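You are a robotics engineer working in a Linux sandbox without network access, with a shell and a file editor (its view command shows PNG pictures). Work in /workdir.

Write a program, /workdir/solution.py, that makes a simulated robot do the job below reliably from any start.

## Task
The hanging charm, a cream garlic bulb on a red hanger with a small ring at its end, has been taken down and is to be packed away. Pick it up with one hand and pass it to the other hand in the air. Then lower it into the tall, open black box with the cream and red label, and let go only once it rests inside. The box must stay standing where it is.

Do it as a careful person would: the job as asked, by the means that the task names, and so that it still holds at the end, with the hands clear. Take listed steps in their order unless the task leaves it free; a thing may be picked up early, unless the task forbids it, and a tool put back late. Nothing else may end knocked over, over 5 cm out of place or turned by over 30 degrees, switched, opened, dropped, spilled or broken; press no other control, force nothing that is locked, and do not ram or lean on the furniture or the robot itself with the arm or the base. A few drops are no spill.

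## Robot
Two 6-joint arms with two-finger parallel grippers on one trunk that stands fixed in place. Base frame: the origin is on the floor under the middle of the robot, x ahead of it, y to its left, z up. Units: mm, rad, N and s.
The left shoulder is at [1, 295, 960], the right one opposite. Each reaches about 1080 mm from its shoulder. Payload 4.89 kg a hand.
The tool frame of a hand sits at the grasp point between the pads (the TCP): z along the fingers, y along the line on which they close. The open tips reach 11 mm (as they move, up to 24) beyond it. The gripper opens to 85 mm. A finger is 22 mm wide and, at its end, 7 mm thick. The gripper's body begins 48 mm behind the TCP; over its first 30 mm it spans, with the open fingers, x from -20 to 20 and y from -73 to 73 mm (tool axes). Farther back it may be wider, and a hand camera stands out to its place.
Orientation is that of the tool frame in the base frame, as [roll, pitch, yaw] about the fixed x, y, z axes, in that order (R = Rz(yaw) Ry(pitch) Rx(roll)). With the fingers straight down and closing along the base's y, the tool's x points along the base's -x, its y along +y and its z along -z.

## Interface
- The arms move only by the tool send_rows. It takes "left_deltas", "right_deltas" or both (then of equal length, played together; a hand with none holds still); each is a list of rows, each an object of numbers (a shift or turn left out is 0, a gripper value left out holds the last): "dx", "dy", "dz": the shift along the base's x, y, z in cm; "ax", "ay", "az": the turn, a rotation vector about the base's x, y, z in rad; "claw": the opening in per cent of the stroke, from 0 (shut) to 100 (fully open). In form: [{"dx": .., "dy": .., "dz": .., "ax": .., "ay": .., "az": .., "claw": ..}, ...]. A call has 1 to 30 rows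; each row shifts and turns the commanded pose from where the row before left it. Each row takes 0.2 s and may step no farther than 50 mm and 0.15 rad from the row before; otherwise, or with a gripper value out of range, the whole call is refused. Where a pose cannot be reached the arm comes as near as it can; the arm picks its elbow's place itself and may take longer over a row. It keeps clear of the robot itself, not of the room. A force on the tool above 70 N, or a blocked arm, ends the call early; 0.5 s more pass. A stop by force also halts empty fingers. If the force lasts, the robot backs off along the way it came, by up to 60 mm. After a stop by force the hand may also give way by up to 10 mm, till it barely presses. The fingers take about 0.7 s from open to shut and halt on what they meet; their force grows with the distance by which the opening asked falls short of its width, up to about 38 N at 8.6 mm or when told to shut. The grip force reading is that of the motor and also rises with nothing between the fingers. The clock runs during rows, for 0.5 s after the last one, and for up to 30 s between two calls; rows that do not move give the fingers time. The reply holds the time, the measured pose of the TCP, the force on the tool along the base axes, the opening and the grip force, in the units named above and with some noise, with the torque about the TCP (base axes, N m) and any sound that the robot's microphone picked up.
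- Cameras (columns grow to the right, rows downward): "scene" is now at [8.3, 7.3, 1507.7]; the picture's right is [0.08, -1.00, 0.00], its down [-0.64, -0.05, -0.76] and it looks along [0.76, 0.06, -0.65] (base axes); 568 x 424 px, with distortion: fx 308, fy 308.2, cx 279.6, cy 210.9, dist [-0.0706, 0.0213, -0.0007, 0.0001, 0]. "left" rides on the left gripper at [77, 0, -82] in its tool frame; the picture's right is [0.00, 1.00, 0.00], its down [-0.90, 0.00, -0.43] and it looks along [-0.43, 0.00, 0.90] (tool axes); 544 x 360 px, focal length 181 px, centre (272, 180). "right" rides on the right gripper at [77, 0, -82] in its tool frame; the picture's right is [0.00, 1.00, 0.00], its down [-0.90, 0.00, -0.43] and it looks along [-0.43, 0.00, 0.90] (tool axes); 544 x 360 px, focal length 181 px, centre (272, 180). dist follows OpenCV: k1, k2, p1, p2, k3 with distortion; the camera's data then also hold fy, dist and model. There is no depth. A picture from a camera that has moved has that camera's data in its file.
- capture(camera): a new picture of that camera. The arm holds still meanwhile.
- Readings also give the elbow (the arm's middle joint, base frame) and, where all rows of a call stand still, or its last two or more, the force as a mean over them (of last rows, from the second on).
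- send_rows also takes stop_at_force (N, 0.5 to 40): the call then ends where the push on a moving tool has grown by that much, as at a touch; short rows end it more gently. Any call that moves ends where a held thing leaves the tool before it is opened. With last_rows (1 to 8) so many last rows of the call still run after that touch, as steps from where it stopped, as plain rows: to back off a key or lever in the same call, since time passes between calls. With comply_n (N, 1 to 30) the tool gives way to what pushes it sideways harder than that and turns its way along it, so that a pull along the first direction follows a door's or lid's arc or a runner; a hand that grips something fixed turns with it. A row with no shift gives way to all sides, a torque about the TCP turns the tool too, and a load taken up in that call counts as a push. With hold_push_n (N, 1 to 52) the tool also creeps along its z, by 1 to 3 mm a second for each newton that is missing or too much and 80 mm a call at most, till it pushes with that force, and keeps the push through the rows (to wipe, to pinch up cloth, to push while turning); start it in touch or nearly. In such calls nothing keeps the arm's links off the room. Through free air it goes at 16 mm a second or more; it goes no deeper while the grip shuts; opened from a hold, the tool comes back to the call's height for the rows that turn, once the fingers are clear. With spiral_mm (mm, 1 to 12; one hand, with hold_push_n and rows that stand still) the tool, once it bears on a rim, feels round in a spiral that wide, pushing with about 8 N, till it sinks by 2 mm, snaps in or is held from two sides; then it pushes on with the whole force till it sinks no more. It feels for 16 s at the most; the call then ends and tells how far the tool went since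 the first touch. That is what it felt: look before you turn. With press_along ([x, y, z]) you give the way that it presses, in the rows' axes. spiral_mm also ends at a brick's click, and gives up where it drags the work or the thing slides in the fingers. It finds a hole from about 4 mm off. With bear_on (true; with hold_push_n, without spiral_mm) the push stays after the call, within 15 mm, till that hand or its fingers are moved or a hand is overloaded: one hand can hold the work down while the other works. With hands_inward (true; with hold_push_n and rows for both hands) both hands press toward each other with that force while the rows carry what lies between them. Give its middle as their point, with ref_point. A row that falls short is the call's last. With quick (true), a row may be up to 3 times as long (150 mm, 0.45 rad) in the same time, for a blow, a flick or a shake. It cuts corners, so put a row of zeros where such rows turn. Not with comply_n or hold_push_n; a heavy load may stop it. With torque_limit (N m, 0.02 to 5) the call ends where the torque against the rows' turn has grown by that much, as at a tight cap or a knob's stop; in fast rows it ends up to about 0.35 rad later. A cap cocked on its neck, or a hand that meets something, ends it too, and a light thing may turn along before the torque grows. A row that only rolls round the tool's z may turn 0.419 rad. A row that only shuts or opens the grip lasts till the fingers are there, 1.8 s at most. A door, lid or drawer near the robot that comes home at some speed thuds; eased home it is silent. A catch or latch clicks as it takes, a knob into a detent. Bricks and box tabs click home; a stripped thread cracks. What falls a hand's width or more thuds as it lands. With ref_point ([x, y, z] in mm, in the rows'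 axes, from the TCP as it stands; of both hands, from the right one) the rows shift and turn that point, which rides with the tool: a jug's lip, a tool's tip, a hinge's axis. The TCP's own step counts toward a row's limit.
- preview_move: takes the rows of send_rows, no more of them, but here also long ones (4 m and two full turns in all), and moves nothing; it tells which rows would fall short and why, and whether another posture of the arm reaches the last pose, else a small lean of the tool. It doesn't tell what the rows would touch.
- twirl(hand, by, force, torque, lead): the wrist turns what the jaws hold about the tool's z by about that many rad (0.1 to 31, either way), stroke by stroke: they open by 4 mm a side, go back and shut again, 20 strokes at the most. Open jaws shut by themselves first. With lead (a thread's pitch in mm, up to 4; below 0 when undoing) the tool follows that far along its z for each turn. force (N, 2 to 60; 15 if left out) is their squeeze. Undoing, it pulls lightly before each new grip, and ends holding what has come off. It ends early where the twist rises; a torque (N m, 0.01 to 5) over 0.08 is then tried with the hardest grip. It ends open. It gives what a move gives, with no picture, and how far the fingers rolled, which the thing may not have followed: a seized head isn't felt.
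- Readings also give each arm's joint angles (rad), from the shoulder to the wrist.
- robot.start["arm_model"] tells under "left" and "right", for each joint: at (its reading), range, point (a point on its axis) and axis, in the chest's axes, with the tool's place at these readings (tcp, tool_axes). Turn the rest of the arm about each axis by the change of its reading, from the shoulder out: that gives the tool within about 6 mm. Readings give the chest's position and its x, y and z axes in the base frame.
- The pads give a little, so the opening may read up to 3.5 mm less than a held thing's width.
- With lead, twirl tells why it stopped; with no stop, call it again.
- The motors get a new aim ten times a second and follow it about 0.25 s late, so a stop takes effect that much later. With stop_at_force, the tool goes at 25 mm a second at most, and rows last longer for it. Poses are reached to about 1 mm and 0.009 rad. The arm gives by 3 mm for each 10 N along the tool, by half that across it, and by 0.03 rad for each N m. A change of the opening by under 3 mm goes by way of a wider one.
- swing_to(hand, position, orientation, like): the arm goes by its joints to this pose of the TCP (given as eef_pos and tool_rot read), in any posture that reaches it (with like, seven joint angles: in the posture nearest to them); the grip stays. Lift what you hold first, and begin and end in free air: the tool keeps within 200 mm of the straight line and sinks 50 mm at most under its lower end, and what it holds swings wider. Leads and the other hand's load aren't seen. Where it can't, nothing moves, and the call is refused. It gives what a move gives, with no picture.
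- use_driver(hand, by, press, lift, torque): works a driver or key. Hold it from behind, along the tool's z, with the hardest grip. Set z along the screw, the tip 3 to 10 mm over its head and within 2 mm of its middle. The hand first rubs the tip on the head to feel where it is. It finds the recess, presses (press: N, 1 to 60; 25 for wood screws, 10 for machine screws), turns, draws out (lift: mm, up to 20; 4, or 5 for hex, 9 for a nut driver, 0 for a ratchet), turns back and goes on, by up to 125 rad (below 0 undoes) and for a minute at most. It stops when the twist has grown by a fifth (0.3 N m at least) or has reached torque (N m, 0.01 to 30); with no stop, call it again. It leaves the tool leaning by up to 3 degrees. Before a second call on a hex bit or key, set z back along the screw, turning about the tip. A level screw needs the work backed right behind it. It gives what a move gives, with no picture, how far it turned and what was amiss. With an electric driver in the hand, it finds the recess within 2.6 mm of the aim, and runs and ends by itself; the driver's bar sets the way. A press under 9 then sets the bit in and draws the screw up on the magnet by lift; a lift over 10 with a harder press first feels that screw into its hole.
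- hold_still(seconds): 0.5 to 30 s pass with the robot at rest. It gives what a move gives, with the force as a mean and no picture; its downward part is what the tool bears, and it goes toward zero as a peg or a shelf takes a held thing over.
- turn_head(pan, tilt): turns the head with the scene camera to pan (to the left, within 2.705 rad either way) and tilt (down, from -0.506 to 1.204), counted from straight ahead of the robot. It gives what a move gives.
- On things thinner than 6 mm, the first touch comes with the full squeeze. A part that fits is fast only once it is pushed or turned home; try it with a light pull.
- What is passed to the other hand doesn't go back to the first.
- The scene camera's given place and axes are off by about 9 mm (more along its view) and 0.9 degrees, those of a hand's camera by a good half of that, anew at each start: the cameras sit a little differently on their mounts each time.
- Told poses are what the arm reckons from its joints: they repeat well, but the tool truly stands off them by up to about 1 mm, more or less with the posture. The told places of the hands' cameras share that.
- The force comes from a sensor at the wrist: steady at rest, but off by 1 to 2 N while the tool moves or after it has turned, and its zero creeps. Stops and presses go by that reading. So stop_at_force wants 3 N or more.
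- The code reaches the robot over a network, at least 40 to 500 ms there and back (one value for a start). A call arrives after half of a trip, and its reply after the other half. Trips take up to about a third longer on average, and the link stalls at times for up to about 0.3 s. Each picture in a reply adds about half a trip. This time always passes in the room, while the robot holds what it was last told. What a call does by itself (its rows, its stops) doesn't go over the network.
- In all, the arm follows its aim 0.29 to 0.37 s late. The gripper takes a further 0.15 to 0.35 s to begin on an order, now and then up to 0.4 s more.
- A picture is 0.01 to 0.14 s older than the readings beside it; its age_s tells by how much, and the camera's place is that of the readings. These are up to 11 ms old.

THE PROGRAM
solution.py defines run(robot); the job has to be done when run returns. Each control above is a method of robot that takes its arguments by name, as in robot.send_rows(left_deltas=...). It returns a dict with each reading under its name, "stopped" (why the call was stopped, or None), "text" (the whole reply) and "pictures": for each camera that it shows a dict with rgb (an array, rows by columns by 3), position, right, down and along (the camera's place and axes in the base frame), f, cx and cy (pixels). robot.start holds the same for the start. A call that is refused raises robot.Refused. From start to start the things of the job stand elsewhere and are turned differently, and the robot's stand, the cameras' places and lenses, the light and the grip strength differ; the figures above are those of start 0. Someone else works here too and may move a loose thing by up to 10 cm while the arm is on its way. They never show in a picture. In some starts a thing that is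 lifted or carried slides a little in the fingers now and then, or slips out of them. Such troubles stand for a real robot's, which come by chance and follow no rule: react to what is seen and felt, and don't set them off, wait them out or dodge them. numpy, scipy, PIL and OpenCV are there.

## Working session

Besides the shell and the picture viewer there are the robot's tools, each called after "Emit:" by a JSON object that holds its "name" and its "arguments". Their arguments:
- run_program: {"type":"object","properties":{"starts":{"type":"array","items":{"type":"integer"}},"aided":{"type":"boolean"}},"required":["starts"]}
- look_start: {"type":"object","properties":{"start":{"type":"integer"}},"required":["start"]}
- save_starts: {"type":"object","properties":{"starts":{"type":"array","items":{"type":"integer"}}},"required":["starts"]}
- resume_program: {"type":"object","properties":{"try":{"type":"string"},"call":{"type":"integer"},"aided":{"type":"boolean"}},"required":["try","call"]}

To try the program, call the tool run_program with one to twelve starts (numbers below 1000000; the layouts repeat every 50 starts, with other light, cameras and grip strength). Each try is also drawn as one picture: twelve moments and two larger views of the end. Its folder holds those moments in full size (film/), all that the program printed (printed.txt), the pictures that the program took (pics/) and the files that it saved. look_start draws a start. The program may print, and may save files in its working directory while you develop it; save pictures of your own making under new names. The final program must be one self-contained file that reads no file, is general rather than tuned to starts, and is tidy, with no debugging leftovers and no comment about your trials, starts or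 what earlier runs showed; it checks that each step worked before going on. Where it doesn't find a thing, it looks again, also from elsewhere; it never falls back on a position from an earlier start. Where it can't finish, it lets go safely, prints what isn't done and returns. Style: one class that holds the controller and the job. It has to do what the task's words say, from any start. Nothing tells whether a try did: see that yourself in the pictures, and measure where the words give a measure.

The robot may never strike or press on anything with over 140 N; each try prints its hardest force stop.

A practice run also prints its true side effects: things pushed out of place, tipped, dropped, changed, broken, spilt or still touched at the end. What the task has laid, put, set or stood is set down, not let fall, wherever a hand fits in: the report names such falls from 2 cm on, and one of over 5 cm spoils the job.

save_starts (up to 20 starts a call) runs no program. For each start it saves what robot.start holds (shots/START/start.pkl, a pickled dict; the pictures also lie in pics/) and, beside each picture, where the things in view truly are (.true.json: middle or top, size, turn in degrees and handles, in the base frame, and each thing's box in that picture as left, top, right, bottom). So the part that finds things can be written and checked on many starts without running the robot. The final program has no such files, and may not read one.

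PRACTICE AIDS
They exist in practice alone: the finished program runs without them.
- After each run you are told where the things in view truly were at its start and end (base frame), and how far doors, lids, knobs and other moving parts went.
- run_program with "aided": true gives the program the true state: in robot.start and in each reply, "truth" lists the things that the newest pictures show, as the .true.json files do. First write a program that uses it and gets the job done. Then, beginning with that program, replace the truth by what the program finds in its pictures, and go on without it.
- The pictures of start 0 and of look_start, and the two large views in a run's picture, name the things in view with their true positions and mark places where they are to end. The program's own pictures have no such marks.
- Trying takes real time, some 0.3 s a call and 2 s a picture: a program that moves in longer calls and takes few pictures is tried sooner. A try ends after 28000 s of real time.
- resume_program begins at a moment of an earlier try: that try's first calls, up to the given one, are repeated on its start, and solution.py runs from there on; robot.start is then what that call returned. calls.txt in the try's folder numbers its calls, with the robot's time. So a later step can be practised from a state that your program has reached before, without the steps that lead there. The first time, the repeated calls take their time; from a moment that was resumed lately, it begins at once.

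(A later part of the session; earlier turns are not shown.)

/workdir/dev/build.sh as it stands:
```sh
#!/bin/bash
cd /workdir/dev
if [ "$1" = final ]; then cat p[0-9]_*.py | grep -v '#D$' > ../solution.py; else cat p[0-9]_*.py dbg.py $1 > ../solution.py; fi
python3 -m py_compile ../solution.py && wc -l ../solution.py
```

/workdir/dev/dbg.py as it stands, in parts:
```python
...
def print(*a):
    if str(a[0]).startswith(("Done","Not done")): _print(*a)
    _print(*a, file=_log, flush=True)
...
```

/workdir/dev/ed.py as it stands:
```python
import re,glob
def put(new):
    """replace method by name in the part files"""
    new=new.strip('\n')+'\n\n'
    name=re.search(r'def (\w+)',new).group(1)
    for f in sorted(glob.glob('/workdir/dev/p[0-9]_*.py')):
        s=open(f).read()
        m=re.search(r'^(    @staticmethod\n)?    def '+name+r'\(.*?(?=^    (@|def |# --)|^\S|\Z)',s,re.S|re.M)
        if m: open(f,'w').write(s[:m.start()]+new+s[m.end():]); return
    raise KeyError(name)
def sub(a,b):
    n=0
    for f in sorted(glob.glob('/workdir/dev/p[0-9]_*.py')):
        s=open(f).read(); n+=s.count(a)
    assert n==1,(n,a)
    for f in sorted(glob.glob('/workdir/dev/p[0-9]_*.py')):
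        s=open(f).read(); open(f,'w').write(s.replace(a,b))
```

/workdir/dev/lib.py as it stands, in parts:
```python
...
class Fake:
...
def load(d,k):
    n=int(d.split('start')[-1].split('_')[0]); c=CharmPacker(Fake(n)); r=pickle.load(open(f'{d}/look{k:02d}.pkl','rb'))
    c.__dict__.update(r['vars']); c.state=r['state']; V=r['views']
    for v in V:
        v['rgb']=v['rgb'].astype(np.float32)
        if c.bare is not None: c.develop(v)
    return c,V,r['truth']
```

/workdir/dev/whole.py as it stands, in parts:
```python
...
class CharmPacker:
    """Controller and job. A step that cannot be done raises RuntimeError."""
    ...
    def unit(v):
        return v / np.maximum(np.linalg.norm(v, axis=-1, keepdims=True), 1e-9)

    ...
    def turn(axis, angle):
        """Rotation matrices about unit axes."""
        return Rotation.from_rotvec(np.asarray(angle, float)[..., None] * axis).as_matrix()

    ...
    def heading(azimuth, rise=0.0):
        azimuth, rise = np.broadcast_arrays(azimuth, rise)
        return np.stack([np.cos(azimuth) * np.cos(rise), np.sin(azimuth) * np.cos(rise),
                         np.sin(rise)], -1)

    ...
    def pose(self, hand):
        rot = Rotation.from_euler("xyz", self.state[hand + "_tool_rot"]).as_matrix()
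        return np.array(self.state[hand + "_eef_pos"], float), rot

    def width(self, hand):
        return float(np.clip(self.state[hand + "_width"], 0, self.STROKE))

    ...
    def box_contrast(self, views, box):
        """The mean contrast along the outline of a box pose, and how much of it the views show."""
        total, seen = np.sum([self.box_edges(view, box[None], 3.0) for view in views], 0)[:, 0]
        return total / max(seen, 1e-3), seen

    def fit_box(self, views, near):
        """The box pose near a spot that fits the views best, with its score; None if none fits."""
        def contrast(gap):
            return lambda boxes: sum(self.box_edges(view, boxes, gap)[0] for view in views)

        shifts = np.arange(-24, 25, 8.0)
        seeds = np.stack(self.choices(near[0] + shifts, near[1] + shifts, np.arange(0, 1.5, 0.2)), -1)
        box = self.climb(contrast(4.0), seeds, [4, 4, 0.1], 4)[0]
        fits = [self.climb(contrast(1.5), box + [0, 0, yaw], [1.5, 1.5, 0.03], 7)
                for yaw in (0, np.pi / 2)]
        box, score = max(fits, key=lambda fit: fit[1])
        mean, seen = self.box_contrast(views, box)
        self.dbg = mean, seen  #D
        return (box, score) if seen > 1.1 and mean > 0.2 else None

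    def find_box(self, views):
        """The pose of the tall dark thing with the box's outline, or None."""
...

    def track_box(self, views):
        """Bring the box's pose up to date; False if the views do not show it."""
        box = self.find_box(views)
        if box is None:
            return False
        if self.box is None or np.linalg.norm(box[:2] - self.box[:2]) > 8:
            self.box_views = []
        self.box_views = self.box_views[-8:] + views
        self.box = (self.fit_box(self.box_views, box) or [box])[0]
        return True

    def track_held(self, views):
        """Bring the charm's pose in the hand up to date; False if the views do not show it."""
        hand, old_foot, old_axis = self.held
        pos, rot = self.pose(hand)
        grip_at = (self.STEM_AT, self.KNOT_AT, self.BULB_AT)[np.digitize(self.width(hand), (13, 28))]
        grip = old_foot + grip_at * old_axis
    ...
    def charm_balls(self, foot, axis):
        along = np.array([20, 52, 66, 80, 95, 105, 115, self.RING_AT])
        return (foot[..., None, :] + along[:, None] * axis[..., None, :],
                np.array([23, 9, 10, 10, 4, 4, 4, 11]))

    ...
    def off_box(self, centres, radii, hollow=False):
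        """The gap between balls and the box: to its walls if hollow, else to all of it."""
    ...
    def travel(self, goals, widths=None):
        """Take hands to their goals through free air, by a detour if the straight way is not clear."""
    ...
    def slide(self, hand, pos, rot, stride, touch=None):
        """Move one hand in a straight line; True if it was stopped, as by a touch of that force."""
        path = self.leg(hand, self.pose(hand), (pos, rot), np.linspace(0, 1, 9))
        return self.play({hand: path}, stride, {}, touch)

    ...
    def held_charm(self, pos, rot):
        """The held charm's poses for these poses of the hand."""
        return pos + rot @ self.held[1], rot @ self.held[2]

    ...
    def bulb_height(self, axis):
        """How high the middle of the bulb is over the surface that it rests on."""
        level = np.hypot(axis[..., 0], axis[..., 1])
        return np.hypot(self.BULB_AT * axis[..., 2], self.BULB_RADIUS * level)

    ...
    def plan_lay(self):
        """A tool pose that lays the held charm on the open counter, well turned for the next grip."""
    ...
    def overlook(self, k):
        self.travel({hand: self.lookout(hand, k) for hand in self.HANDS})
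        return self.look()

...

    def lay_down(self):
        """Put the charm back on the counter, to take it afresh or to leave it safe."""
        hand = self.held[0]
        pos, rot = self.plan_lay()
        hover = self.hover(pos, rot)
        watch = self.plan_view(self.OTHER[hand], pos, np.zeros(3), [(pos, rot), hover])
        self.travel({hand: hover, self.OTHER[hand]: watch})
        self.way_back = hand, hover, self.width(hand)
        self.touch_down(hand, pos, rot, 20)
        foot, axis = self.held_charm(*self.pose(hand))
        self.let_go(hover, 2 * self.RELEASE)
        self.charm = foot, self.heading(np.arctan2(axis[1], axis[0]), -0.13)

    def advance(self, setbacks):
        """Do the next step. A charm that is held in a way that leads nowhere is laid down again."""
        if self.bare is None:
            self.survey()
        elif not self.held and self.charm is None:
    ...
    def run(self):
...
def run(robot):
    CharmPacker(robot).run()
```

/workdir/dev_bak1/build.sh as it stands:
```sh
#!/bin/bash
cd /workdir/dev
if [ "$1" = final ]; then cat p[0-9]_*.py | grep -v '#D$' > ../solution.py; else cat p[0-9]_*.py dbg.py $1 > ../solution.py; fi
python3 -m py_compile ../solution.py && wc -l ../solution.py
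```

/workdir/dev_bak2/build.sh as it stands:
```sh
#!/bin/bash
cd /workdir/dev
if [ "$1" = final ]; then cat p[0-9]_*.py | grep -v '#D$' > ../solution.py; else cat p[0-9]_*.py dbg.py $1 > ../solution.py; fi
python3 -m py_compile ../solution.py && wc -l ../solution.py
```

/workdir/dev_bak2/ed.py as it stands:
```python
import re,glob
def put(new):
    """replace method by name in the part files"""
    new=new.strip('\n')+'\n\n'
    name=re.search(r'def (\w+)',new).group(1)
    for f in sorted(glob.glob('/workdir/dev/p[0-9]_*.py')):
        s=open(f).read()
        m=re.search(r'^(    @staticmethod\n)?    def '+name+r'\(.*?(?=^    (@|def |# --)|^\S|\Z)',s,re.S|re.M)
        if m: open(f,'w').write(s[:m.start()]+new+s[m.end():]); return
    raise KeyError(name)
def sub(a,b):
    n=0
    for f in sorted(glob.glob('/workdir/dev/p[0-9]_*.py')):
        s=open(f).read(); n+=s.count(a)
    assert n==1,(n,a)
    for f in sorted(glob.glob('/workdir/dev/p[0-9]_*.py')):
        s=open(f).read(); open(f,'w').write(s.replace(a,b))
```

```bash
cd /workdir/dev && cat > e4.py <<'EOF'
from ed import *
sub("if seen > 1.1 and mean > 0.2","if seen > 0.7 and mean > 0.2")
put('''
    def track_box(self, views):
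        """Bring the box's pose up to date; False if the views do not show where it is."""
        mean, seen = (0, 0) if self.box is None else self.box_contrast(views, self.box)
        box = self.find_box(views)
        if box is None:
            if seen > 0.5 and mean < 0.15:
                self.box_views = []
            return seen > 0.4 and mean > 0.27 and bool(self.box_views)
        if self.box is None or (mean < 0.9 * self.box_contrast(views, box)[0]
                                and np.linalg.norm((box - self.box)[:2]) > 7):
            self.box, self.box_views = box, []
        self.box_views = self.box_views[-8:] + views
        self.box = (self.fit_box(self.box_views, self.box) or [self.box])[0]
        return True
''')
put('''
    def touch_down(self, hand, pos, rot, above=7.0, below=10.0):
        """Lower a hand until it feels firm ground, which has to be this near the given pose."""
        touched = (self.slide(hand, pos + (above + 3) * self.UP, rot, 5, touch=4)
                   or self.slide(hand, pos - below * self.UP, rot, 1, touch=3))
        print("touch", touched, self.pose(hand)[0] - pos, self.state[hand + "_wrist_force"])  #D
        if not touched or self.pose(hand)[0][2] > pos[2] + above:
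            raise RuntimeError("the hand did not feel the ground where it should be")
''')
put('''
    def lay_down(self):
        """Put the charm back on the counter, to take it afresh or to leave it safe."""
        hand = self.held[0]
        pos, rot = self.plan_lay()
        hover = self.hover(pos, rot)
        watch = self.plan_view(self.OTHER[hand], pos + 40 * self.UP, rot[:, 1], [(pos, rot), hover])
        self.travel({hand: hover, self.OTHER[hand]: watch}, {self.OTHER[hand]: self.STROKE})
        self.track_held(self.look())
        foot, axis = self.held_charm(pos, rot)
        sag = max(self.top + self.bulb_height(axis) - (foot + self.BULB_AT * axis)[2], 0)
        self.way_back = hand, hover, self.width(hand)
        self.touch_down(hand, pos, rot, sag + 15, 25)
        foot, axis = self.held_charm(*self.pose(hand))
        self.let_go(hover, 2 * self.RELEASE)
        self.charm = (self.fit_lying(self.look(), foot + self.KNOT_AT * axis) or [None])[0]
''')
EOF
python3 e4.py
cat > sim.py <<'EOF'
"""kinematic stand-in: checks planning over many geometries"""
from lib import *
import whole, json, builtins
R=Rotation
def seg(a0,a1,b0,b1):
    t=np.linspace(0,1,25)[:,None]; A=a0+t*(a1-a0); B=b0+t*(b1-b0)
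    return np.linalg.norm(A[:,None]-B[None],axis=-1).min()
class Bot:
    class Refused(Exception): pass
    def __init__(s): s.start=Fake(0).start; s.st={k:v for k,v in s.start.items() if k!='pictures'}; s.st['stopped']=None; s.t=0; s.minw={'left':0,'right':0}
    def send_rows(s,**k):
        s.st=dict(s.st)
        for h in ('left','right'):
            rows=k.get(h+'_deltas',[])
            assert len(rows)<=30
            p=np.array(s.st[h+'_eef_pos'],float); r=R.from_euler('xyz',s.st[h+'_tool_rot'])
            for row in rows:
                d=np.array([row.get(q,0) for q in('dx','dy','dz','ax','ay','az')])
                assert np.linalg.norm(d[:3])<=5 and np.linalg.norm(d[3:])<=0.15,d
                p=p+10*d[:3]; r=R.from_rotvec(d[3:])*r
                if 'claw' in row:
                    assert 0<=row['claw']<=100
                    s.st[h+'_width']=max(row['claw']*.85,s.minw[h])
            s.st[h+'_eef_pos']=p; s.st[h+'_tool_rot']=r.as_euler('xyz')
        s.st['time']+=0.2*max(len(k.get(h+'_deltas',[])) for h in('left','right'))+0.8
        return s.st
    def hold_still(s,seconds): return s.st
class Sim(CharmPacker):
    def __init__(s,run,charm,box):
        super().__init__(Bot()); s.run_dir=run; s.tc,s.tb=charm,box; s.S=[]; s.inbox=False
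    def look(s,*a): return []
    def survey(s):
        v=pickle.load(open(s.run_dir+'/look04.pkl','rb'))['vars']
        s.overlook(0); s.top=v['top']; s.overlook(1); s.overlook(2); s.bare=v['bare']; s.box=s.tb.copy(); s.box_views=[1]; s.charm=s.tc
    def track_box(s,v): s.box=s.tb.copy(); s.box_views=[1]; return True
    def track_lying(s,v): s.charm=s.tc; return 0
    def find_charm(s,v): return s.tc
    def fit_lying(s,v,n): return s.tc,1
    def track_held(s,v): return True
    def seen_in_box(s,v): return s.set_in
    def touch_down(s,hand,pos,rot,*a): s.slide(hand,pos,rot,5)
    def grasp(s,hand,part,charm):
        s.robot.minw[hand]={'bulb':43,'stem':6.8}[part]; super().grasp(hand,part,charm); s.robot.minw[hand]=0; s.S.append(hand[0]+part[0])
    def let_go(s,*a):
        f,ax=s.held_charm(*s.pose(s.held[0])); b=f+17*ax; ax=s.heading(np.arctan2(ax[1],ax[0]),-0.11); s.tc=(np.r_[b[:2],s.top+21.5]-17*ax,ax); super().let_go(*a)
    def lay_down(s): s.S.append('lay'); super().lay_down()
    def plan_view(s,hand,target,sight,busy):
        p=super().plan_view(hand,target,sight,busy); line=target-p[0]-p[1]@s.CAMERA
        s.S.append('v(%d,%.2f)'%(np.linalg.norm(line),abs(s.unit(line)@sight))); return p
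def layouts():
    out={}
    for d in sorted(glob.glob(D+'/../runs/*')):
        n=int(d.split('start')[-1].split('_')[0])%50
        if os.path.exists(d+'/look04.pkl') and int(os.path.basename(d)[:3])<=10: out[n]=d
    return out
def one(a):
    n,d,mode,seed=a; rng=np.random.default_rng(seed*100+n)
    v=pickle.load(open(d+'/look04.pkl','rb'))['vars']
    if v.get('charm') is None or v.get('bare') is None: return None
    for _ in range(100):
        (f,ax),b=v['charm'][:2],v['box'].copy()
        sh=CharmPacker.heading(rng.uniform(0,6.28))*rng.uniform(40,100)
        if mode=='box': b=b+sh
        if mode in('charm','spin','spin2'):
            m=f+70*ax+sh; ax=CharmPacker.turn(CharmPacker.UP,rng.uniform(-1,1)*(0.5 if mode=='charm' else np.pi))@ax; f=m-70*ax
        c=Sim(d,(f,ax),b); c.box=b; c.top=940
        if c.off_box(*c.charm_balls(f,ax))>15 and b[0]>v['charm'][0][0]-110 or mode=='plain': break
    c=Sim(d,(f,ax),b); out=[]
    if mode=='spin2': c.taker='right'
    whole.print=lambda *a: out.append(' '.join(map(str,a)))
    t=time.time(); c.run()
    gap=c.off_box(*c.charm_balls(f,ax))
    return f"{n:2d}/{seed} {'OK ' if c.packed else 'BAD'} {np.round(f+70*ax)[:2]} az{np.degrees(np.arctan2(ax[1],ax[0])):.0f} box{np.round(b[:2])} gap{gap:.0f} cpu{time.time()-t:.0f} "+' '.join(c.S[:14])+' '+' | '.join([o[9:40] for o in out if o.startswith(('Setb','stow'))][:5])
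if __name__=='__main__':
    from multiprocessing import Pool
    L=layouts(); seeds=range(*map(int,sys.argv[2:4])) if len(sys.argv)>2 else [0]
    with Pool(2) as p:
        for r in p.imap(one,[(n,L[n],sys.argv[1],s) for s in seeds for n in sorted(L)]):
            if r: print(r,flush=True)
EOF
OMP_NUM_THREADS=1 OPENBLAS_NUM_THREADS=1 python3 sim.py plain
```

```text
 0/0 OK  [880.  97.] az-86 box[857. -60.] gap31 cpu3 v(300,0.96) lb rs v(249,0.74)  8.0 0.46 [16.49 27.74] |  8.0 0.46 [16.63 27.59]
 1/0 OK  [880.  97.] az-86 box[ 814. -234.] gap216 cpu4 v(249,0.96) lb rs v(300,0.81)  7.7 0.71 [17.53 26.64] |  7.8 0.7 [17.67 26.49]
 2/0 OK  [829.  97.] az-86 box[841. -83.] gap66 cpu3 v(299,0.96) lb rs v(250,0.77)  7.7 0.49 [18.93 25.61] |  7.7 0.49 [19.   25.56]
 3/0 OK  [881.  99.] az-86 box[833. -66.] gap47 cpu3 v(300,0.96) lb rs v(250,0.72)  8.0 0.36 [20.14 24.48] |  8.0 0.36 [20.05 24.6 ]
 4/0 OK  [879. 148.] az-86 box[879.   2.] gap27 cpu2 v(300,0.96) lb rs v(249,0.94)  8.0 0.24 [16.4  27.83] |  8.0 0.24 [16.48 27.76]
 5/0 OK  [879.  48.] az-86 box[ 907. -119.] gap50 cpu2 v(299,0.96) lb rs v(250,0.73)  7.5 0.23 [17.34 27.23] |  7.5 0.23 [17.36 27.24]
 6/0 OK  [879.  98.] az-86 box[ 911. -270.] gap238 cpu2 v(249,0.96) lb rs v(250,0.77)  8.1 0.52 [16.9  27.32] |  8.1 0.52 [16.92 27.29]
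 7/0 OK  [879.  48.] az-86 box[ 805. -362.] gap299 cpu2 v(250,0.96) lb rs v(300,0.91)  8.1 0.62 [17.  27.2] |  8.1 0.62 [16.98 27.22]
 8/0 OK  [928. 147.] az-87 box[840. -82.] gap131 cpu3 v(300,0.96) lb rs v(250,0.65)  8.1 0.26 [17.1  27.11] |  8.1 0.28 [16.73 27.49]
 9/0 OK  [879. 148.] az-86 box[783. -89.] gap131 cpu2 v(250,0.96) lb rs v(250,0.91)  8.0 0.81 [19.86 24.85] |  8.0 0.81 [19.83 24.85]
10/0 OK  [880.  47.] az-87 box[ 863. -227.] gap150 cpu4 v(249,0.96) lb rs v(250,0.51)  7.8 0.52 [18.06 26.18] |  7.7 0.52 [17.99 26.23]
11/0 OK  [879.  97.] az-86 box[ 901. -314.] gap293 cpu2 v(249,0.96) lb rs v(250,0.48)  7.9 0.42 [17.66 26.5 ] |  7.9 0.42 [17.57 26.6 ]
12/0 OK  [878.  98.] az-86 box[ 871. -253.] gap235 cpu4 v(249,0.96) lb rs v(300,0.63)  8.0 0.32 [20.43 24.13] |  8.0 0.32 [20.47 24.09]
13/0 OK  [930.  98.] az-86 box[920. -83.] gap68 cpu2 v(300,0.96) lb rs v(249,0.94)  7.3 0.22 [12.77 31.59] |  7.3 0.23 [12.71 31.64]
14/0 OK  [931.  48.] az-86 box[ 855. -294.] gap220 cpu2 v(249,0.96) lb rs v(250,0.68)  8.0 0.8 [17.07 27.14] |  8.1 0.8 [16.98 27.23]
15/0 OK  [928. 148.] az-87 box[ 839. -130.] gap172 cpu3 v(250,0.96) lb rs v(250,0.72)  8.0 0.54 [19.88 24.78] |  8.0 0.54 [19.79 24.9 ]
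16/0 OK  [878. 148.] az-86 box[ 867. -216.] gap241 cpu2 v(249,0.96) lb rs v(250,0.54)  8.1 0.52 [16.91 27.29] |  8.1 0.52 [16.85 27.37]
17/0 OK  [930.  47.] az-86 box[ 865. -106.] gap55 cpu2 v(299,0.96) lb rs v(250,0.67)  7.6 0.23 [18.05 26.32] |  7.7 0.23 [17.86 26.51]
18/0 OK  [880.  99.] az-86 box[ 788. -220.] gap203 cpu3 v(249,0.96) lb rs v(250,0.93)  8.0 0.26 [20.21 24.43] |  8.0 0.25 [20.08 24.58]
19/0 OK  [879. 148.] az-87 box[ 785. -176.] gap214 cpu3 v(249,0.96) lb rs v(249,0.82)  7.9 0.46 [20.75 23.76] |  7.9 0.46 [20.71 23.79]
```

```bash
cd /workdir/dev && ./build.sh && export OMP_NUM_THREADS=1 OPENBLAS_NUM_THREADS=1 && for m in box charm; do python3 sim.py $m 1 4 > /tmp/$m.txt 2>&1; grep -c OK /tmp/$m.txt; grep 'BAD\|lay\|Error\|v([4-9]\|no ' /tmp/$m.txt | cut -c1-260; done
```

```text
1255 ../solution.py
60
13/1 OK  [930.  98.] az-86 box[964. -62.] gap39 cpu3 v(300,0.96) lb rs lay v(249,0.96) v(249,0.96) rs v(250,0.90)  1.4 0.22 [ 5.63 40.17] |  3.8 0.19 [ 6.68 38.67] |  4.2 0.19 [ 6.44 38.92]
60
```

Emit:
{"name": "run_program", "arguments": {"starts": [57,107,119,1002,20513,310,211,366]}}

```text
start 57: the program ran to its end; ended at 96 s after 42 calls; force stops 0; side effects: none; picture: runs/011_start57/film.png
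truly, at the start (base frame, mm): garlic charm middle [880.0, 46.0, 955.0], turned -167.0 degrees; recipe box middle [805.0, -362.0, 1002.0], turned -113.0 degrees
truly, at the end (base frame, mm): garlic charm middle [801.0, -361.0, 1014.0], turned -36.0 degrees; recipe box middle [805.0, -362.0, 1002.0], turned -113.0 degrees
truly, parts that move: kitchen scale tare button slides from 0 (shut) to 2 (open) mm: -0 at the start, -0 to -0 on the way, -0 at the end; utensil drawer slides from 0 (shut) to 360 (open) mm: 0 at the start, 0 to 0 on the way, 0 at the end; cutlery drawer slides from 0 (shut) to 360 (open) mm: 0 at the start, 0 to 0 on the way, 0 at the end
Done: the charm was passed to the other hand and stands in the box.
survey pick pass_over stow search

start 107: the program ran to its end; ended at 103 s after 41 calls; force stops 0; side effects: none; picture: runs/011_start107/film.png
truly, at the start (base frame, mm): garlic charm middle [880.0, 46.0, 955.0], turned -167.0 degrees; recipe box middle [805.0, -362.0, 1002.0], turned -113.0 degrees
truly, at the end (base frame, mm): garlic charm middle [811.0, -370.0, 1014.0], turned 121.0 degrees; recipe box middle [805.0, -362.0, 1002.0], turned -113.0 degrees
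truly, parts that move: kitchen scale tare button slides from 0 (shut) to 2 (open) mm: -0 at the start, -0 to -0 on the way, -0 at the end; utensil drawer slides from 0 (shut) to 360 (open) mm: 0 at the start, 0 to 0 on the way, 0 at the end; cutlery drawer slides from 0 (shut) to 360 (open) mm: 0 at the start, 0 to 0 on the way, 0 at the end
Done: the charm was passed to the other hand and stands in the box.
survey pick pass_over stow search

start 119: the program ran to its end; ended at 102 s after 41 calls; force stops 0; side effects: none; picture: runs/011_start119/film.png
truly, at the start (base frame, mm): garlic charm middle [880.0, 146.0, 955.0], turned -167.0 degrees; recipe box middle [785.0, -177.0, 1002.0], turned 45.0 degrees
truly, at the end (base frame, mm): garlic charm middle [784.0, -183.0, 1014.0], turned -167.0 degrees; recipe box middle [785.0, -177.0, 1002.0], turned 45.0 degrees
truly, parts that move: utensil drawer slides from 0 (shut) to 360 (open) mm: 0 at the start, 0 to 0 on the way, 0 at the end; kitchen scale tare button slides from 0 (shut) to 2 (open) mm: -0 at the start, -0 to -0 on the way, -0 at the end
Done: the charm was passed to the other hand and stands in the box.
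survey pick pass_over stow search

start 1002: the program ran to its end; ended at 94 s after 41 calls; force stops 0; side effects: none; picture: runs/011_start1002/film.png
truly, at the start (base frame, mm): garlic charm middle [830.0, 96.0, 955.0], turned -167.0 degrees; recipe box middle [842.0, -81.0, 1002.0], turned 97.0 degrees
truly, at the end (base frame, mm): garlic charm middle [860.0, -77.0, 1014.0], turned 149.0 degrees; recipe box middle [842.0, -81.0, 1002.0], turned 97.0 degrees
truly, parts that move: utensil drawer slides from 0 (shut) to 360 (open) mm: 0 at the start, 0 to 0 on the way, 0 at the end; kitchen scale tare button slides from 0 (shut) to 2 (open) mm: -0 at the start, -0 to -0 on the way, -0 at the end
Done: the charm was passed to the other hand and stands in the box.
survey pick pass_over stow search

start 20513: the program ran to its end; ended at 105 s after 45 calls; force stops 0; side effects: none; picture: runs/011_start20513/film.png
truly, at the start (base frame, mm): garlic charm middle [930.0, 96.0, 955.0], turned -167.0 degrees; recipe box middle [918.0, -82.0, 1002.0], turned 79.0 degrees
truly, at the end (base frame, mm): garlic charm middle [931.0, -78.0, 1014.0], turned -144.0 degrees; recipe box middle [918.0, -82.0, 1002.0], turned 79.0 degrees
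truly, parts that move: kitchen scale tare button slides from 0 (shut) to 2 (open) mm: -0 at the start, -0 to -0 on the way, -0 at the end; utensil drawer slides from 0 (shut) to 360 (open) mm: 0 at the start, 0 to 0 on the way, 0 at the end
Done: the charm was passed to the other hand and stands in the box.
survey pick pass_over stow search

start 310: the program ran to its end; ended at 97 s after 41 calls; force stops 0; side effects: none; picture: runs/011_start310/film.png
truly, at the start (base frame, mm): garlic charm middle [880.0, 46.0, 955.0], turned -167.0 degrees; recipe box middle [865.0, -227.0, 1002.0], turned 156.0 degrees
truly, at the end (base frame, mm): garlic charm middle [860.0, -233.0, 1014.0], turned 165.0 degrees; recipe box middle [865.0, -227.0, 1002.0], turned 156.0 degrees
truly, parts that move: kitchen scale tare button slides from 0 (shut) to 2 (open) mm: -0 at the start, -0 to -0 on the way, -0 at the end; utensil drawer slides from 0 (shut) to 360 (open) mm: 0 at the start, 0 to 0 on the way, 0 at the end
Done: the charm was passed to the other hand and stands in the box.
survey pick pass_over stow search

start 211: the program ran to its end; ended at 102 s after 41 calls; force stops 0; side effects: none; picture: runs/011_start211/film.png
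truly, at the start (base frame, mm): garlic charm middle [880.0, 96.0, 955.0], turned -167.0 degrees; recipe box middle [903.0, -312.0, 1002.0], turned -76.0 degrees
truly, at the end (base frame, mm): garlic charm middle [913.0, -311.0, 1014.0], turned -172.0 degrees; recipe box middle [903.0, -312.0, 1002.0], turned -76.0 degrees
truly, parts that move: kitchen scale tare button slides from 0 (shut) to 2 (open) mm: -0 at the start, -0 to -0 on the way, -0 at the end; utensil drawer slides from 0 (shut) to 360 (open) mm: 0 at the start, 0 to 0 on the way, 0 at the end; cutlery drawer slides from 0 (shut) to 360 (open) mm: 0 at the start, 0 to 0 on the way, 0 at the end
Done: the charm was passed to the other hand and stands in the box.
survey pick pass_over stow search

start 366: the program ran to its end; ended at 103 s after 42 calls; force stops 0; side effects: none; picture: runs/011_start366/film.png
truly, at the start (base frame, mm): garlic charm middle [880.0, 146.0, 955.0], turned -167.0 degrees; recipe box middle [868.0, -215.0, 1002.0], turned 164.0 degrees
truly, at the end (base frame, mm): garlic charm middle [879.0, -212.0, 1013.0], turned -110.0 degrees; recipe box middle [868.0, -215.0, 1002.0], turned 164.0 degrees
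truly, parts that move: utensil drawer slides from 0 (shut) to 360 (open) mm: 0 at the start, 0 to 0 on the way, 0 at the end; kitchen scale tare button slides from 0 (shut) to 2 (open) mm: -0 at the start, -0 to -0 on the way, -0 at the end; cutlery drawer slides from 0 (shut) to 360 (open) mm: 0 at the start, 0 to 0 on the way, 0 at the end
Done: the charm was passed to the other hand and stands in the box.
survey pick pass_over stow search
```

View /workdir/runs/011_start57/film.png

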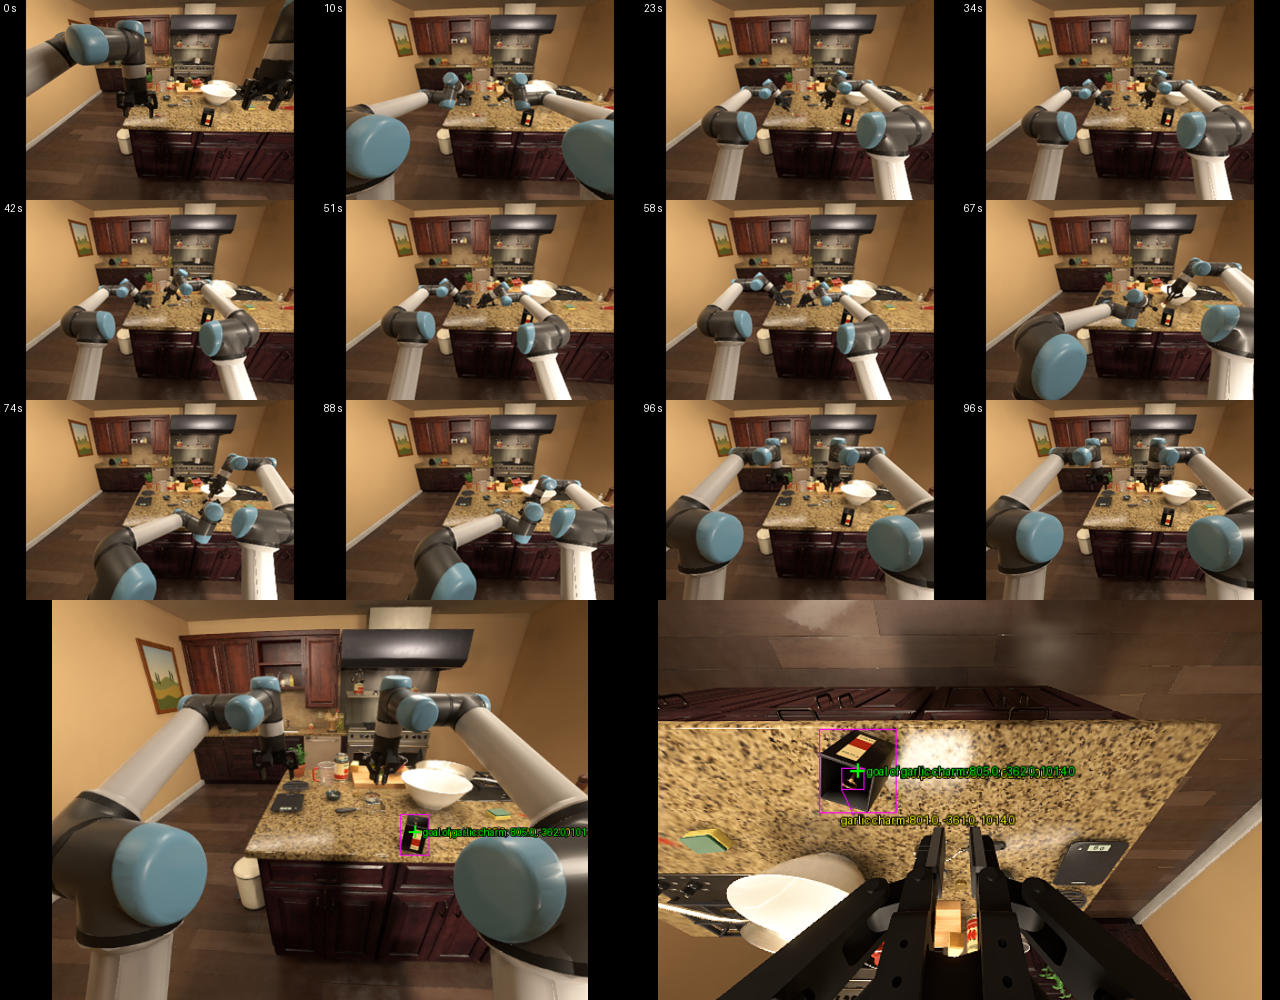

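Emit:
{"name": "run_program", "arguments": {"starts": [150,151,153,155,156,158,159,162,164,165,167,168]}}

```text
start 150: the program ran to its end; ended at 101 s after 41 calls; force stops 0; side effects: none; picture: runs/012_start150/film.png
truly, at the start (base frame, mm): garlic charm middle [880.0, 96.0, 955.0], turned -167.0 degrees; recipe box middle [858.0, -59.0, 1002.0], turned 17.0 degrees
truly, at the end (base frame, mm): garlic charm middle [866.0, -65.0, 1014.0], turned 150.0 degrees; recipe box middle [858.0, -59.0, 1002.0], turned 17.0 degrees
truly, parts that move: utensil drawer slides from 0 (shut) to 360 (open) mm: 0 at the start, 0 to 0 on the way, 0 at the end; kitchen scale tare button slides from 0 (shut) to 2 (open) mm: -0 at the start, -0 to -0 on the way, -0 at the end
Done: the charm was passed to the other hand and stands in the box.
survey pick pass_over stow search

start 151: the program ran to its end; ended at 103 s after 41 calls; force stops 0; side effects: none; picture: runs/012_start151/film.png
truly, at the start (base frame, mm): garlic charm middle [880.0, 96.0, 955.0], turned -167.0 degrees; recipe box middle [815.0, -233.0, 1002.0], turned -30.0 degrees
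truly, at the end (base frame, mm): garlic charm middle [824.0, -237.0, 1014.0], turned 74.0 degrees; recipe box middle [815.0, -233.0, 1002.0], turned -30.0 degrees
truly, parts that move: kitchen scale tare button slides from 0 (shut) to 2 (open) mm: -0 at the start, -0 to -0 on the way, -0 at the end; utensil drawer slides from 0 (shut) to 360 (open) mm: 0 at the start, 0 to 0 on the way, 0 at the end; cutlery drawer slides from 0 (shut) to 360 (open) mm: 0 at the start, 0 to 0 on the way, 0 at the end
Done: the charm was passed to the other hand and stands in the box.
survey pick pass_over stow search

start 153: the program ran to its end; ended at 103 s after 41 calls; force stops 0; side effects: none; picture: runs/012_start153/film.png
truly, at the start (base frame, mm): garlic charm middle [880.0, 96.0, 955.0], turned -167.0 degrees; recipe box middle [833.0, -68.0, 1002.0], turned -151.0 degrees
truly, at the end (base frame, mm): garlic charm middle [848.0, -67.0, 1014.0], turned 145.0 degrees; recipe box middle [833.0, -68.0, 1002.0], turned -151.0 degrees
truly, parts that move: utensil drawer slides from 0 (shut) to 360 (open) mm: 0 at the start, 0 to 0 on the way, 0 at the end; kitchen scale tare button slides from 0 (shut) to 2 (open) mm: -0 at the start, -0 to -0 on the way, -0 at the end
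Done: the charm was passed to the other hand and stands in the box.
survey pick pass_over stow search

start 155: the program ran to its end; ended at 113 s after 41 calls; force stops 0; side effects: none; picture: runs/012_start155/film.png
truly, at the start (base frame, mm): garlic charm middle [880.0, 46.0, 955.0], turned -167.0 degrees; recipe box middle [907.0, -120.0, 1002.0], turned -2.0 degrees
truly, at the end (base frame, mm): garlic charm middle [908.0, -120.0, 1014.0], turned 168.0 degrees; recipe box middle [907.0, -120.0, 1002.0], turned -2.0 degrees
truly, parts that move: utensil drawer slides from 0 (shut) to 360 (open) mm: 0 at the start, 0 to 0 on the way, 0 at the end; kitchen scale tare button slides from 0 (shut) to 2 (open) mm: -0 at the start, -0 to -0 on the way, -0 at the end
Done: the charm was passed to the other hand and stands in the box.
survey pick pass_over stow search

start 156: the program ran to its end; ended at 120 s after 45 calls; force stops 0; side effects: none; picture: runs/012_start156/film.png
truly, at the start (base frame, mm): garlic charm middle [880.0, 96.0, 955.0], turned -167.0 degrees; recipe box middle [913.0, -273.0, 1002.0], turned 132.0 degrees
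truly, at the end (base frame, mm): garlic charm middle [924.0, -270.0, 1014.0], turned 180.0 degrees; recipe box middle [913.0, -273.0, 1002.0], turned 132.0 degrees
truly, parts that move: kitchen scale tare button slides from 0 (shut) to 2 (open) mm: -0 at the start, -0 to -0 on the way, -0 at the end; utensil drawer slides from 0 (shut) to 360 (open) mm: 0 at the start, 0 to 0 on the way, 0 at the end; cutlery drawer slides from 0 (shut) to 360 (open) mm: 0 at the start, 0 to 0 on the way, 0 at the end
Done: the charm was passed to the other hand and stands in the box.
survey pick pass_over !the charm has shifted in the hand@53 pass_over stow search

start 158: the program ran to its end; ended at 108 s after 42 calls; force stops 0; side effects: none; picture: runs/012_start158/film.png
truly, at the start (base frame, mm): garlic charm middle [930.0, 146.0, 955.0], turned -167.0 degrees; recipe box middle [840.0, -82.0, 1002.0], turned 165.0 degrees
truly, at the end (base frame, mm): garlic charm middle [847.0, -69.0, 1014.0], turned -163.0 degrees; recipe box middle [840.0, -82.0, 1002.0], turned 165.0 degrees
truly, parts that move: kitchen scale tare button slides from 0 (shut) to 2 (open) mm: -0 at the start, -0 to -0 on the way, -0 at the end; utensil drawer slides from 0 (shut) to 360 (open) mm: 0 at the start, 0 to 0 on the way, 0 at the end
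Done: the charm was passed to the other hand and stands in the box.
survey pick pass_over stow search

start 159: the program ran to its end; ended at 113 s after 51 calls; force stops 0; side effects: none; picture: runs/012_start159/film.png
truly, at the start (base frame, mm): garlic charm middle [880.0, 146.0, 955.0], turned -167.0 degrees; recipe box middle [783.0, -89.0, 1002.0], turned -78.0 degrees
truly, at the end (base frame, mm): garlic charm middle [785.0, -92.0, 1014.0], turned -171.0 degrees; recipe box middle [783.0, -89.0, 1002.0], turned -78.0 degrees
truly, parts that move: utensil drawer slides from 0 (shut) to 360 (open) mm: 0 at the start, 0 to 0 on the way, 0 at the end; kitchen scale tare button slides from 0 (shut) to 2 (open) mm: -0 at the start, -0 to -0 on the way, -0 at the end
Done: the charm was passed to the other hand and stands in the box.
survey pick pass_over !the charm has shifted in the hand@52 pass_over stow search

start 162: the program ran to its end; ended at 98 s after 41 calls; force stops 0; side effects: none; picture: runs/012_start162/film.png
truly, at the start (base frame, mm): garlic charm middle [880.0, 96.0, 955.0], turned -167.0 degrees; recipe box middle [873.0, -254.0, 1002.0], turned 180.0 degrees
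truly, at the end (base frame, mm): garlic charm middle [870.0, -257.0, 1014.0], turned -172.0 degrees; recipe box middle [873.0, -254.0, 1002.0], turned 180.0 degrees
truly, parts that move: utensil drawer slides from 0 (shut) to 360 (open) mm: 0 at the start, 0 to 0 on the way, 0 at the end; kitchen scale tare button slides from 0 (shut) to 2 (open) mm: -0 at the start, -0 to -0 on the way, -0 at the end; cutlery drawer slides from 0 (shut) to 360 (open) mm: 0 at the start, 0 to 0 on the way, 0 at the end
Done: the charm was passed to the other hand and stands in the box.
survey pick pass_over stow search

start 164: the program ran to its end; ended at 102 s after 44 calls; force stops 0; side effects: none; picture: runs/012_start164/film.png
truly, at the start (base frame, mm): garlic charm middle [930.0, 46.0, 955.0], turned -167.0 degrees; recipe box middle [855.0, -293.0, 1002.0], turned -59.0 degrees
truly, at the end (base frame, mm): garlic charm middle [867.0, -291.0, 1014.0], turned 130.0 degrees; recipe box middle [855.0, -293.0, 1002.0], turned -59.0 degrees
truly, parts that move: kitchen scale tare button slides from 0 (shut) to 2 (open) mm: -0 at the start, -0 to -0 on the way, -0 at the end; utensil drawer slides from 0 (shut) to 360 (open) mm: 0 at the start, 0 to 0 on the way, 0 at the end; cutlery drawer slides from 0 (shut) to 360 (open) mm: 0 at the start, 0 to 0 on the way, 0 at the end
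Done: the charm was passed to the other hand and stands in the box.
survey pick pass_over stow search

start 165: the program ran to its end; ended at 98 s after 41 calls; force stops 0; side effects: none; picture: runs/012_start165/film.png
truly, at the start (base frame, mm): garlic charm middle [930.0, 146.0, 955.0], turned -167.0 degrees; recipe box middle [838.0, -131.0, 1002.0], turned -92.0 degrees
truly, at the end (base frame, mm): garlic charm middle [845.0, -140.0, 1012.0], turned -178.0 degrees; recipe box middle [838.0, -131.0, 1002.0], turned -92.0 degrees
truly, parts that move: kitchen scale tare button slides from 0 (shut) to 2 (open) mm: -0 at the start, -0 to -0 on the way, -0 at the end; utensil drawer slides from 0 (shut) to 360 (open) mm: 0 at the start, 0 to 0 on the way, 0 at the end
Done: the charm was passed to the other hand and stands in the box.
survey pick pass_over stow search

start 167: the program ran to its end; ended at 97 s after 44 calls; force stops 0; side effects: none; picture: runs/012_start167/film.png
truly, at the start (base frame, mm): garlic charm middle [930.0, 46.0, 955.0], turned -167.0 degrees; recipe box middle [865.0, -106.0, 1002.0], turned -19.0 degrees
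truly, at the end (base frame, mm): garlic charm middle [873.0, -110.0, 1014.0], turned 106.0 degrees; recipe box middle [865.0, -106.0, 1002.0], turned -19.0 degrees
truly, parts that move: kitchen scale tare button slides from 0 (shut) to 2 (open) mm: -0 at the start, -0 to -0 on the way, -0 at the end; utensil drawer slides from 0 (shut) to 360 (open) mm: 0 at the start, 0 to 0 on the way, 0 at the end
Done: the charm was passed to the other hand and stands in the box.
survey pick pass_over stow search

start 168: the program ran to its end; ended at 111 s after 45 calls; force stops 0; side effects: none; picture: runs/012_start168/film.png
truly, at the start (base frame, mm): garlic charm middle [880.0, 96.0, 955.0], turned -167.0 degrees; recipe box middle [788.0, -221.0, 1002.0], turned 22.0 degrees
truly, at the end (base frame, mm): garlic charm middle [791.0, -226.0, 1014.0], turned 105.0 degrees; recipe box middle [788.0, -221.0, 1002.0], turned 22.0 degrees
truly, parts that move: utensil drawer slides from 0 (shut) to 360 (open) mm: 0 at the start, 0 to 0 on the way, 0 at the end; kitchen scale tare button slides from 0 (shut) to 2 (open) mm: -0 at the start, -0 to -0 on the way, -0 at the end
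Done: the charm was passed to the other hand and stands in the box.
survey pick pass_over !the charm has shifted in the hand@50 pass_over stow search
```

```bash
cd /workdir && for s in 156 159 168; do echo "--- $s"; sed -n '/== pass_over/,/== stow/p' runs/012_start$s/log.txt | grep -v '^look' | cut -c1-200; done
```

```text
--- 156
== pass_over
  #18 send_rows t=49.8 L[879.5, 184.7, 1054.9] w43.2 F[0.8, -0.1, -1.1] R[866.5, 33.1, 1110.9] w34.3 F[0.1, 0.7, -0.7]
  #19 send_rows t=52.9 L[880.3, 184.4, 1058.5] w43.2 F[0.5, 0.1, -0.7] R[867.3, 63.4, 1115.0] w34.3 F[0.7, 1.7, -0.4]
HELD True [ 882.9  124.5 1051.3] az -89 tilt 89 [0.74 0.79 0.51 0.7  1.   0.86] in hand [-0.63 -1.18 10.11] [0.78 0.01 0.62]
RAISE pass_over the charm has shifted in the hand
Setback: the charm has shifted in the hand
  #22 send_rows t=57.3 L[880.2, 184.3, 1058.5] w43.2 F[0.7, -0.2, -0.7] R[865.7, 62.7, 1116.1] w34.3 F[0.6, 2.4, -0.4]
== pass_over
  #23 send_rows t=60.0 L[879.1, 185.4, 1058.4] w43.2 F[0.7, -0.4, -0.9] R[865.7, 62.7, 1116.1] w34.3 F[0.5, 2.6, 0.0]
HELD True [ 881.2  125.3 1049.3] az -89 tilt 90 [0.79 0.74 0.53 0.69 1.   0.88] in hand [-0.76 -0.98 10.72] [0.78 0.01 0.63]
  #26 send_rows t=68.0 L[879.2, 185.4, 1058.4] w43.2 F[0.7, -0.6, -0.9] R[878.8, 83.0, 1061.0] w34.3 F[-0.3, -0.7, -0.3]
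HELD True [ 880.1  126.4 1050. ] az -88 tilt 90 [0.8  0.69 0.32 0.65 1.   0.41] in hand [-1.6   0.92  9.93] [ 0.78 -0.    0.62]
  #29 send_rows t=72.2 L[879.4, 185.3, 1058.4] w43.2 F[2.5, -0.9, -0.5] R[878.9, 83.1, 1060.8] w7.1 F[-2.2, -0.8, -0.1]
  #30 send_rows t=74.3 L[879.4, 185.3, 1058.3] w66.3 F[0.7, -0.5, -0.5] R[879.4, 82.8, 1060.7] w6.8 F[-0.4, -1.2, -0.4]
  #31 send_rows t=77.7 L[877.9, 223.7, 1103.7] w66.3 F[0.7, -0.5, -0.4] R[879.4, 82.9, 1060.7] w6.8 F[-0.2, -1.0, -0.7]
stow plan 8.4 0.51 [15.65 27.89]
== stow
--- 159
== pass_over
  #18 send_rows t=42.5 L[878.4, 196.6, 1054.7] w43.2 F[0.0, 0.6, -0.4] R[851.3, 50.3, 1114.8] w33.9 F[0.7, 0.4, 0.4]
  #19 send_rows t=45.7 L[878.7, 185.9, 1058.6] w43.2 F[-0.2, -0.1, -0.2] R[866.8, 60.9, 1118.4] w33.9 F[0.4, 1.2, 0.5]
HELD True [ 880.2  125.3 1048.3] az -88 tilt 89 [0.84 0.77 0.46 0.61 1.   0.85] in hand [-0.31  0.71 12.72] [ 0.85 -0.02  0.53]
  #22 send_rows t=52.3 L[878.7, 185.8, 1058.6] w43.2 F[0.2, 0.4, -0.2] R[877.1, 83.2, 1061.3] w33.9 F[0.8, -0.7, 0.3]
HELD True [ 881.   126.4 1051.4] az -89 tilt 87 [0.83 0.62 0.35 0.38 1.   0.26] in hand [-0.72 -1.32 11.19] [0.87 0.   0.5 ]
RAISE pass_over the charm has shifted in the hand
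Setback: the charm has shifted in the hand
  #25 send_rows t=57.3 L[878.7, 185.9, 1058.6] w43.2 F[0.0, -0.7, 0.1] R[865.7, 62.3, 1117.5] w33.9 F[0.0, -0.1, 0.1]
== pass_over
  #26 send_rows t=60.2 L[878.8, 187.9, 1059.5] w43.2 F[-1.1, 0.3, -0.7] R[849.2, 80.7, 1138.2] w33.9 F[-0.4, 0.0, 0.5]
HELD True [ 880.6  126.3 1062. ] az -88 tilt 77 [0.84 0.77 0.43 0.85 1.   0.87] in hand [-0.19  0.02 12.94] [ 0.85 -0.01  0.53]
  #29 send_rows t=67.4 L[878.8, 187.8, 1059.5] w43.2 F[-0.9, 0.2, -0.5] R[876.6, 88.2, 1080.7] w33.9 F[0.7, -0.5, 0.3]
HELD True [ 880.   127.2 1063.7] az -88 tilt 75 [0.85 0.66 0.23 0.4  1.   0.25] in hand [-0.89  1.1  12.98] [ 0.87 -0.02  0.49]
  #32 send_rows t=70.2 L[878.8, 187.9, 1059.5] w43.2 F[-0.5, 0.0, -0.5] R[875.5, 88.5, 1085.0] w33.9 F[-0.1, 0.3, 0.2]
HELD True [ 880.7  126.4 1062.7] az -88 tilt 77 [0.86 0.65 0.36 0.37 1.   0.42] in hand [ 0.08 -0.09 12.52] [ 0.85 -0.01  0.52]
  #35 send_rows t=73.2 L[879.3, 188.0, 1060.1] w43.2 F[1.8, 0.1, 0.5] R[875.1, 88.4, 1084.8] w6.7 F[-2.3, 0.2, 0.1]
  #36 send_rows t=74.9 L[878.5, 187.9, 1060.1] w66.4 F[-1.3, -0.1, -0.5] R[875.5, 88.4, 1085.0] w6.7 F[0.0, 0.5, 0.0]
  #37 send_rows t=77.9 L[878.5, 229.1, 1102.8] w66.4 F[-0.8, -0.3, -0.5] R[875.6, 88.5, 1085.0] w6.7 F[0.1, 0.6, 0.1]
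stow plan 7.7 0.82 [21.19 25.32]
== stow
--- 168
== pass_over
  #18 send_rows t=46.9 L[878.8, 187.0, 1055.8] w43.3 F[0.1, -0.3, -0.6] R[856.9, 33.8, 1112.6] w33.6 F[1.1, -0.6, 0.5]
  #19 send_rows t=49.9 L[880.1, 187.2, 1059.6] w43.3 F[0.3, -0.3, -0.2] R[864.2, 61.2, 1116.6] w33.6 F[2.4, -0.2, 0.6]
HELD True [ 880.3  128.5 1054.9] az -88 tilt 88 [0.68 0.81 0.23 0.71 1.   0.83] in hand [-0.53  2.23  7.96] [ 0.78 -0.03  0.62]
RAISE pass_over the charm has shifted in the hand
Setback: the charm has shifted in the hand
  #22 send_rows t=53.9 L[880.1, 187.3, 1059.5] w43.3 F[0.5, -0.2, -0.6] R[865.6, 61.9, 1116.6] w33.6 F[2.5, -0.2, 0.9]
== pass_over
  #23 send_rows t=56.5 L[881.9, 183.9, 1057.6] w43.3 F[0.8, -0.5, -0.5] R[865.5, 62.1, 1117.9] w33.6 F[2.6, -0.4, 1.1]
HELD True [ 881.9  126.4 1051.7] az -91 tilt 89 [0.64 0.82 0.2  0.61 1.   0.84] in hand [-1.6  -0.44  7.58] [ 0.8  -0.01  0.61]
  #26 send_rows t=63.6 L[881.9, 184.0, 1057.7] w43.3 F[0.0, -0.5, -0.1] R[878.8, 85.1, 1065.2] w33.6 F[-0.8, 0.4, -0.4]
HELD True [ 881.5  128.4 1053.1] az -90 tilt 88 [0.54 0.59 0.18 0.72 1.   0.37] in hand [-2.68  0.92  6.05] [ 0.8  -0.03  0.59]
  #29 send_rows t=67.4 L[882.3, 184.2, 1057.8] w43.3 F[2.4, 0.2, -0.1] R[878.0, 85.3, 1064.9] w7.1 F[-2.8, -0.4, -1.1]
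  #30 send_rows t=69.4 L[882.3, 184.2, 1057.8] w66.4 F[0.5, -0.5, 0.1] R[878.4, 85.5, 1064.9] w6.7 F[-0.1, 0.1, -0.7]
  #31 send_rows t=72.6 L[881.5, 221.7, 1103.6] w66.4 F[0.4, -0.8, 0.0] R[878.4, 85.5, 1064.9] w6.7 F[0.4, -0.6, -0.2]
stow plan 8.2 0.27 [17.77 26.36]
== stow
```

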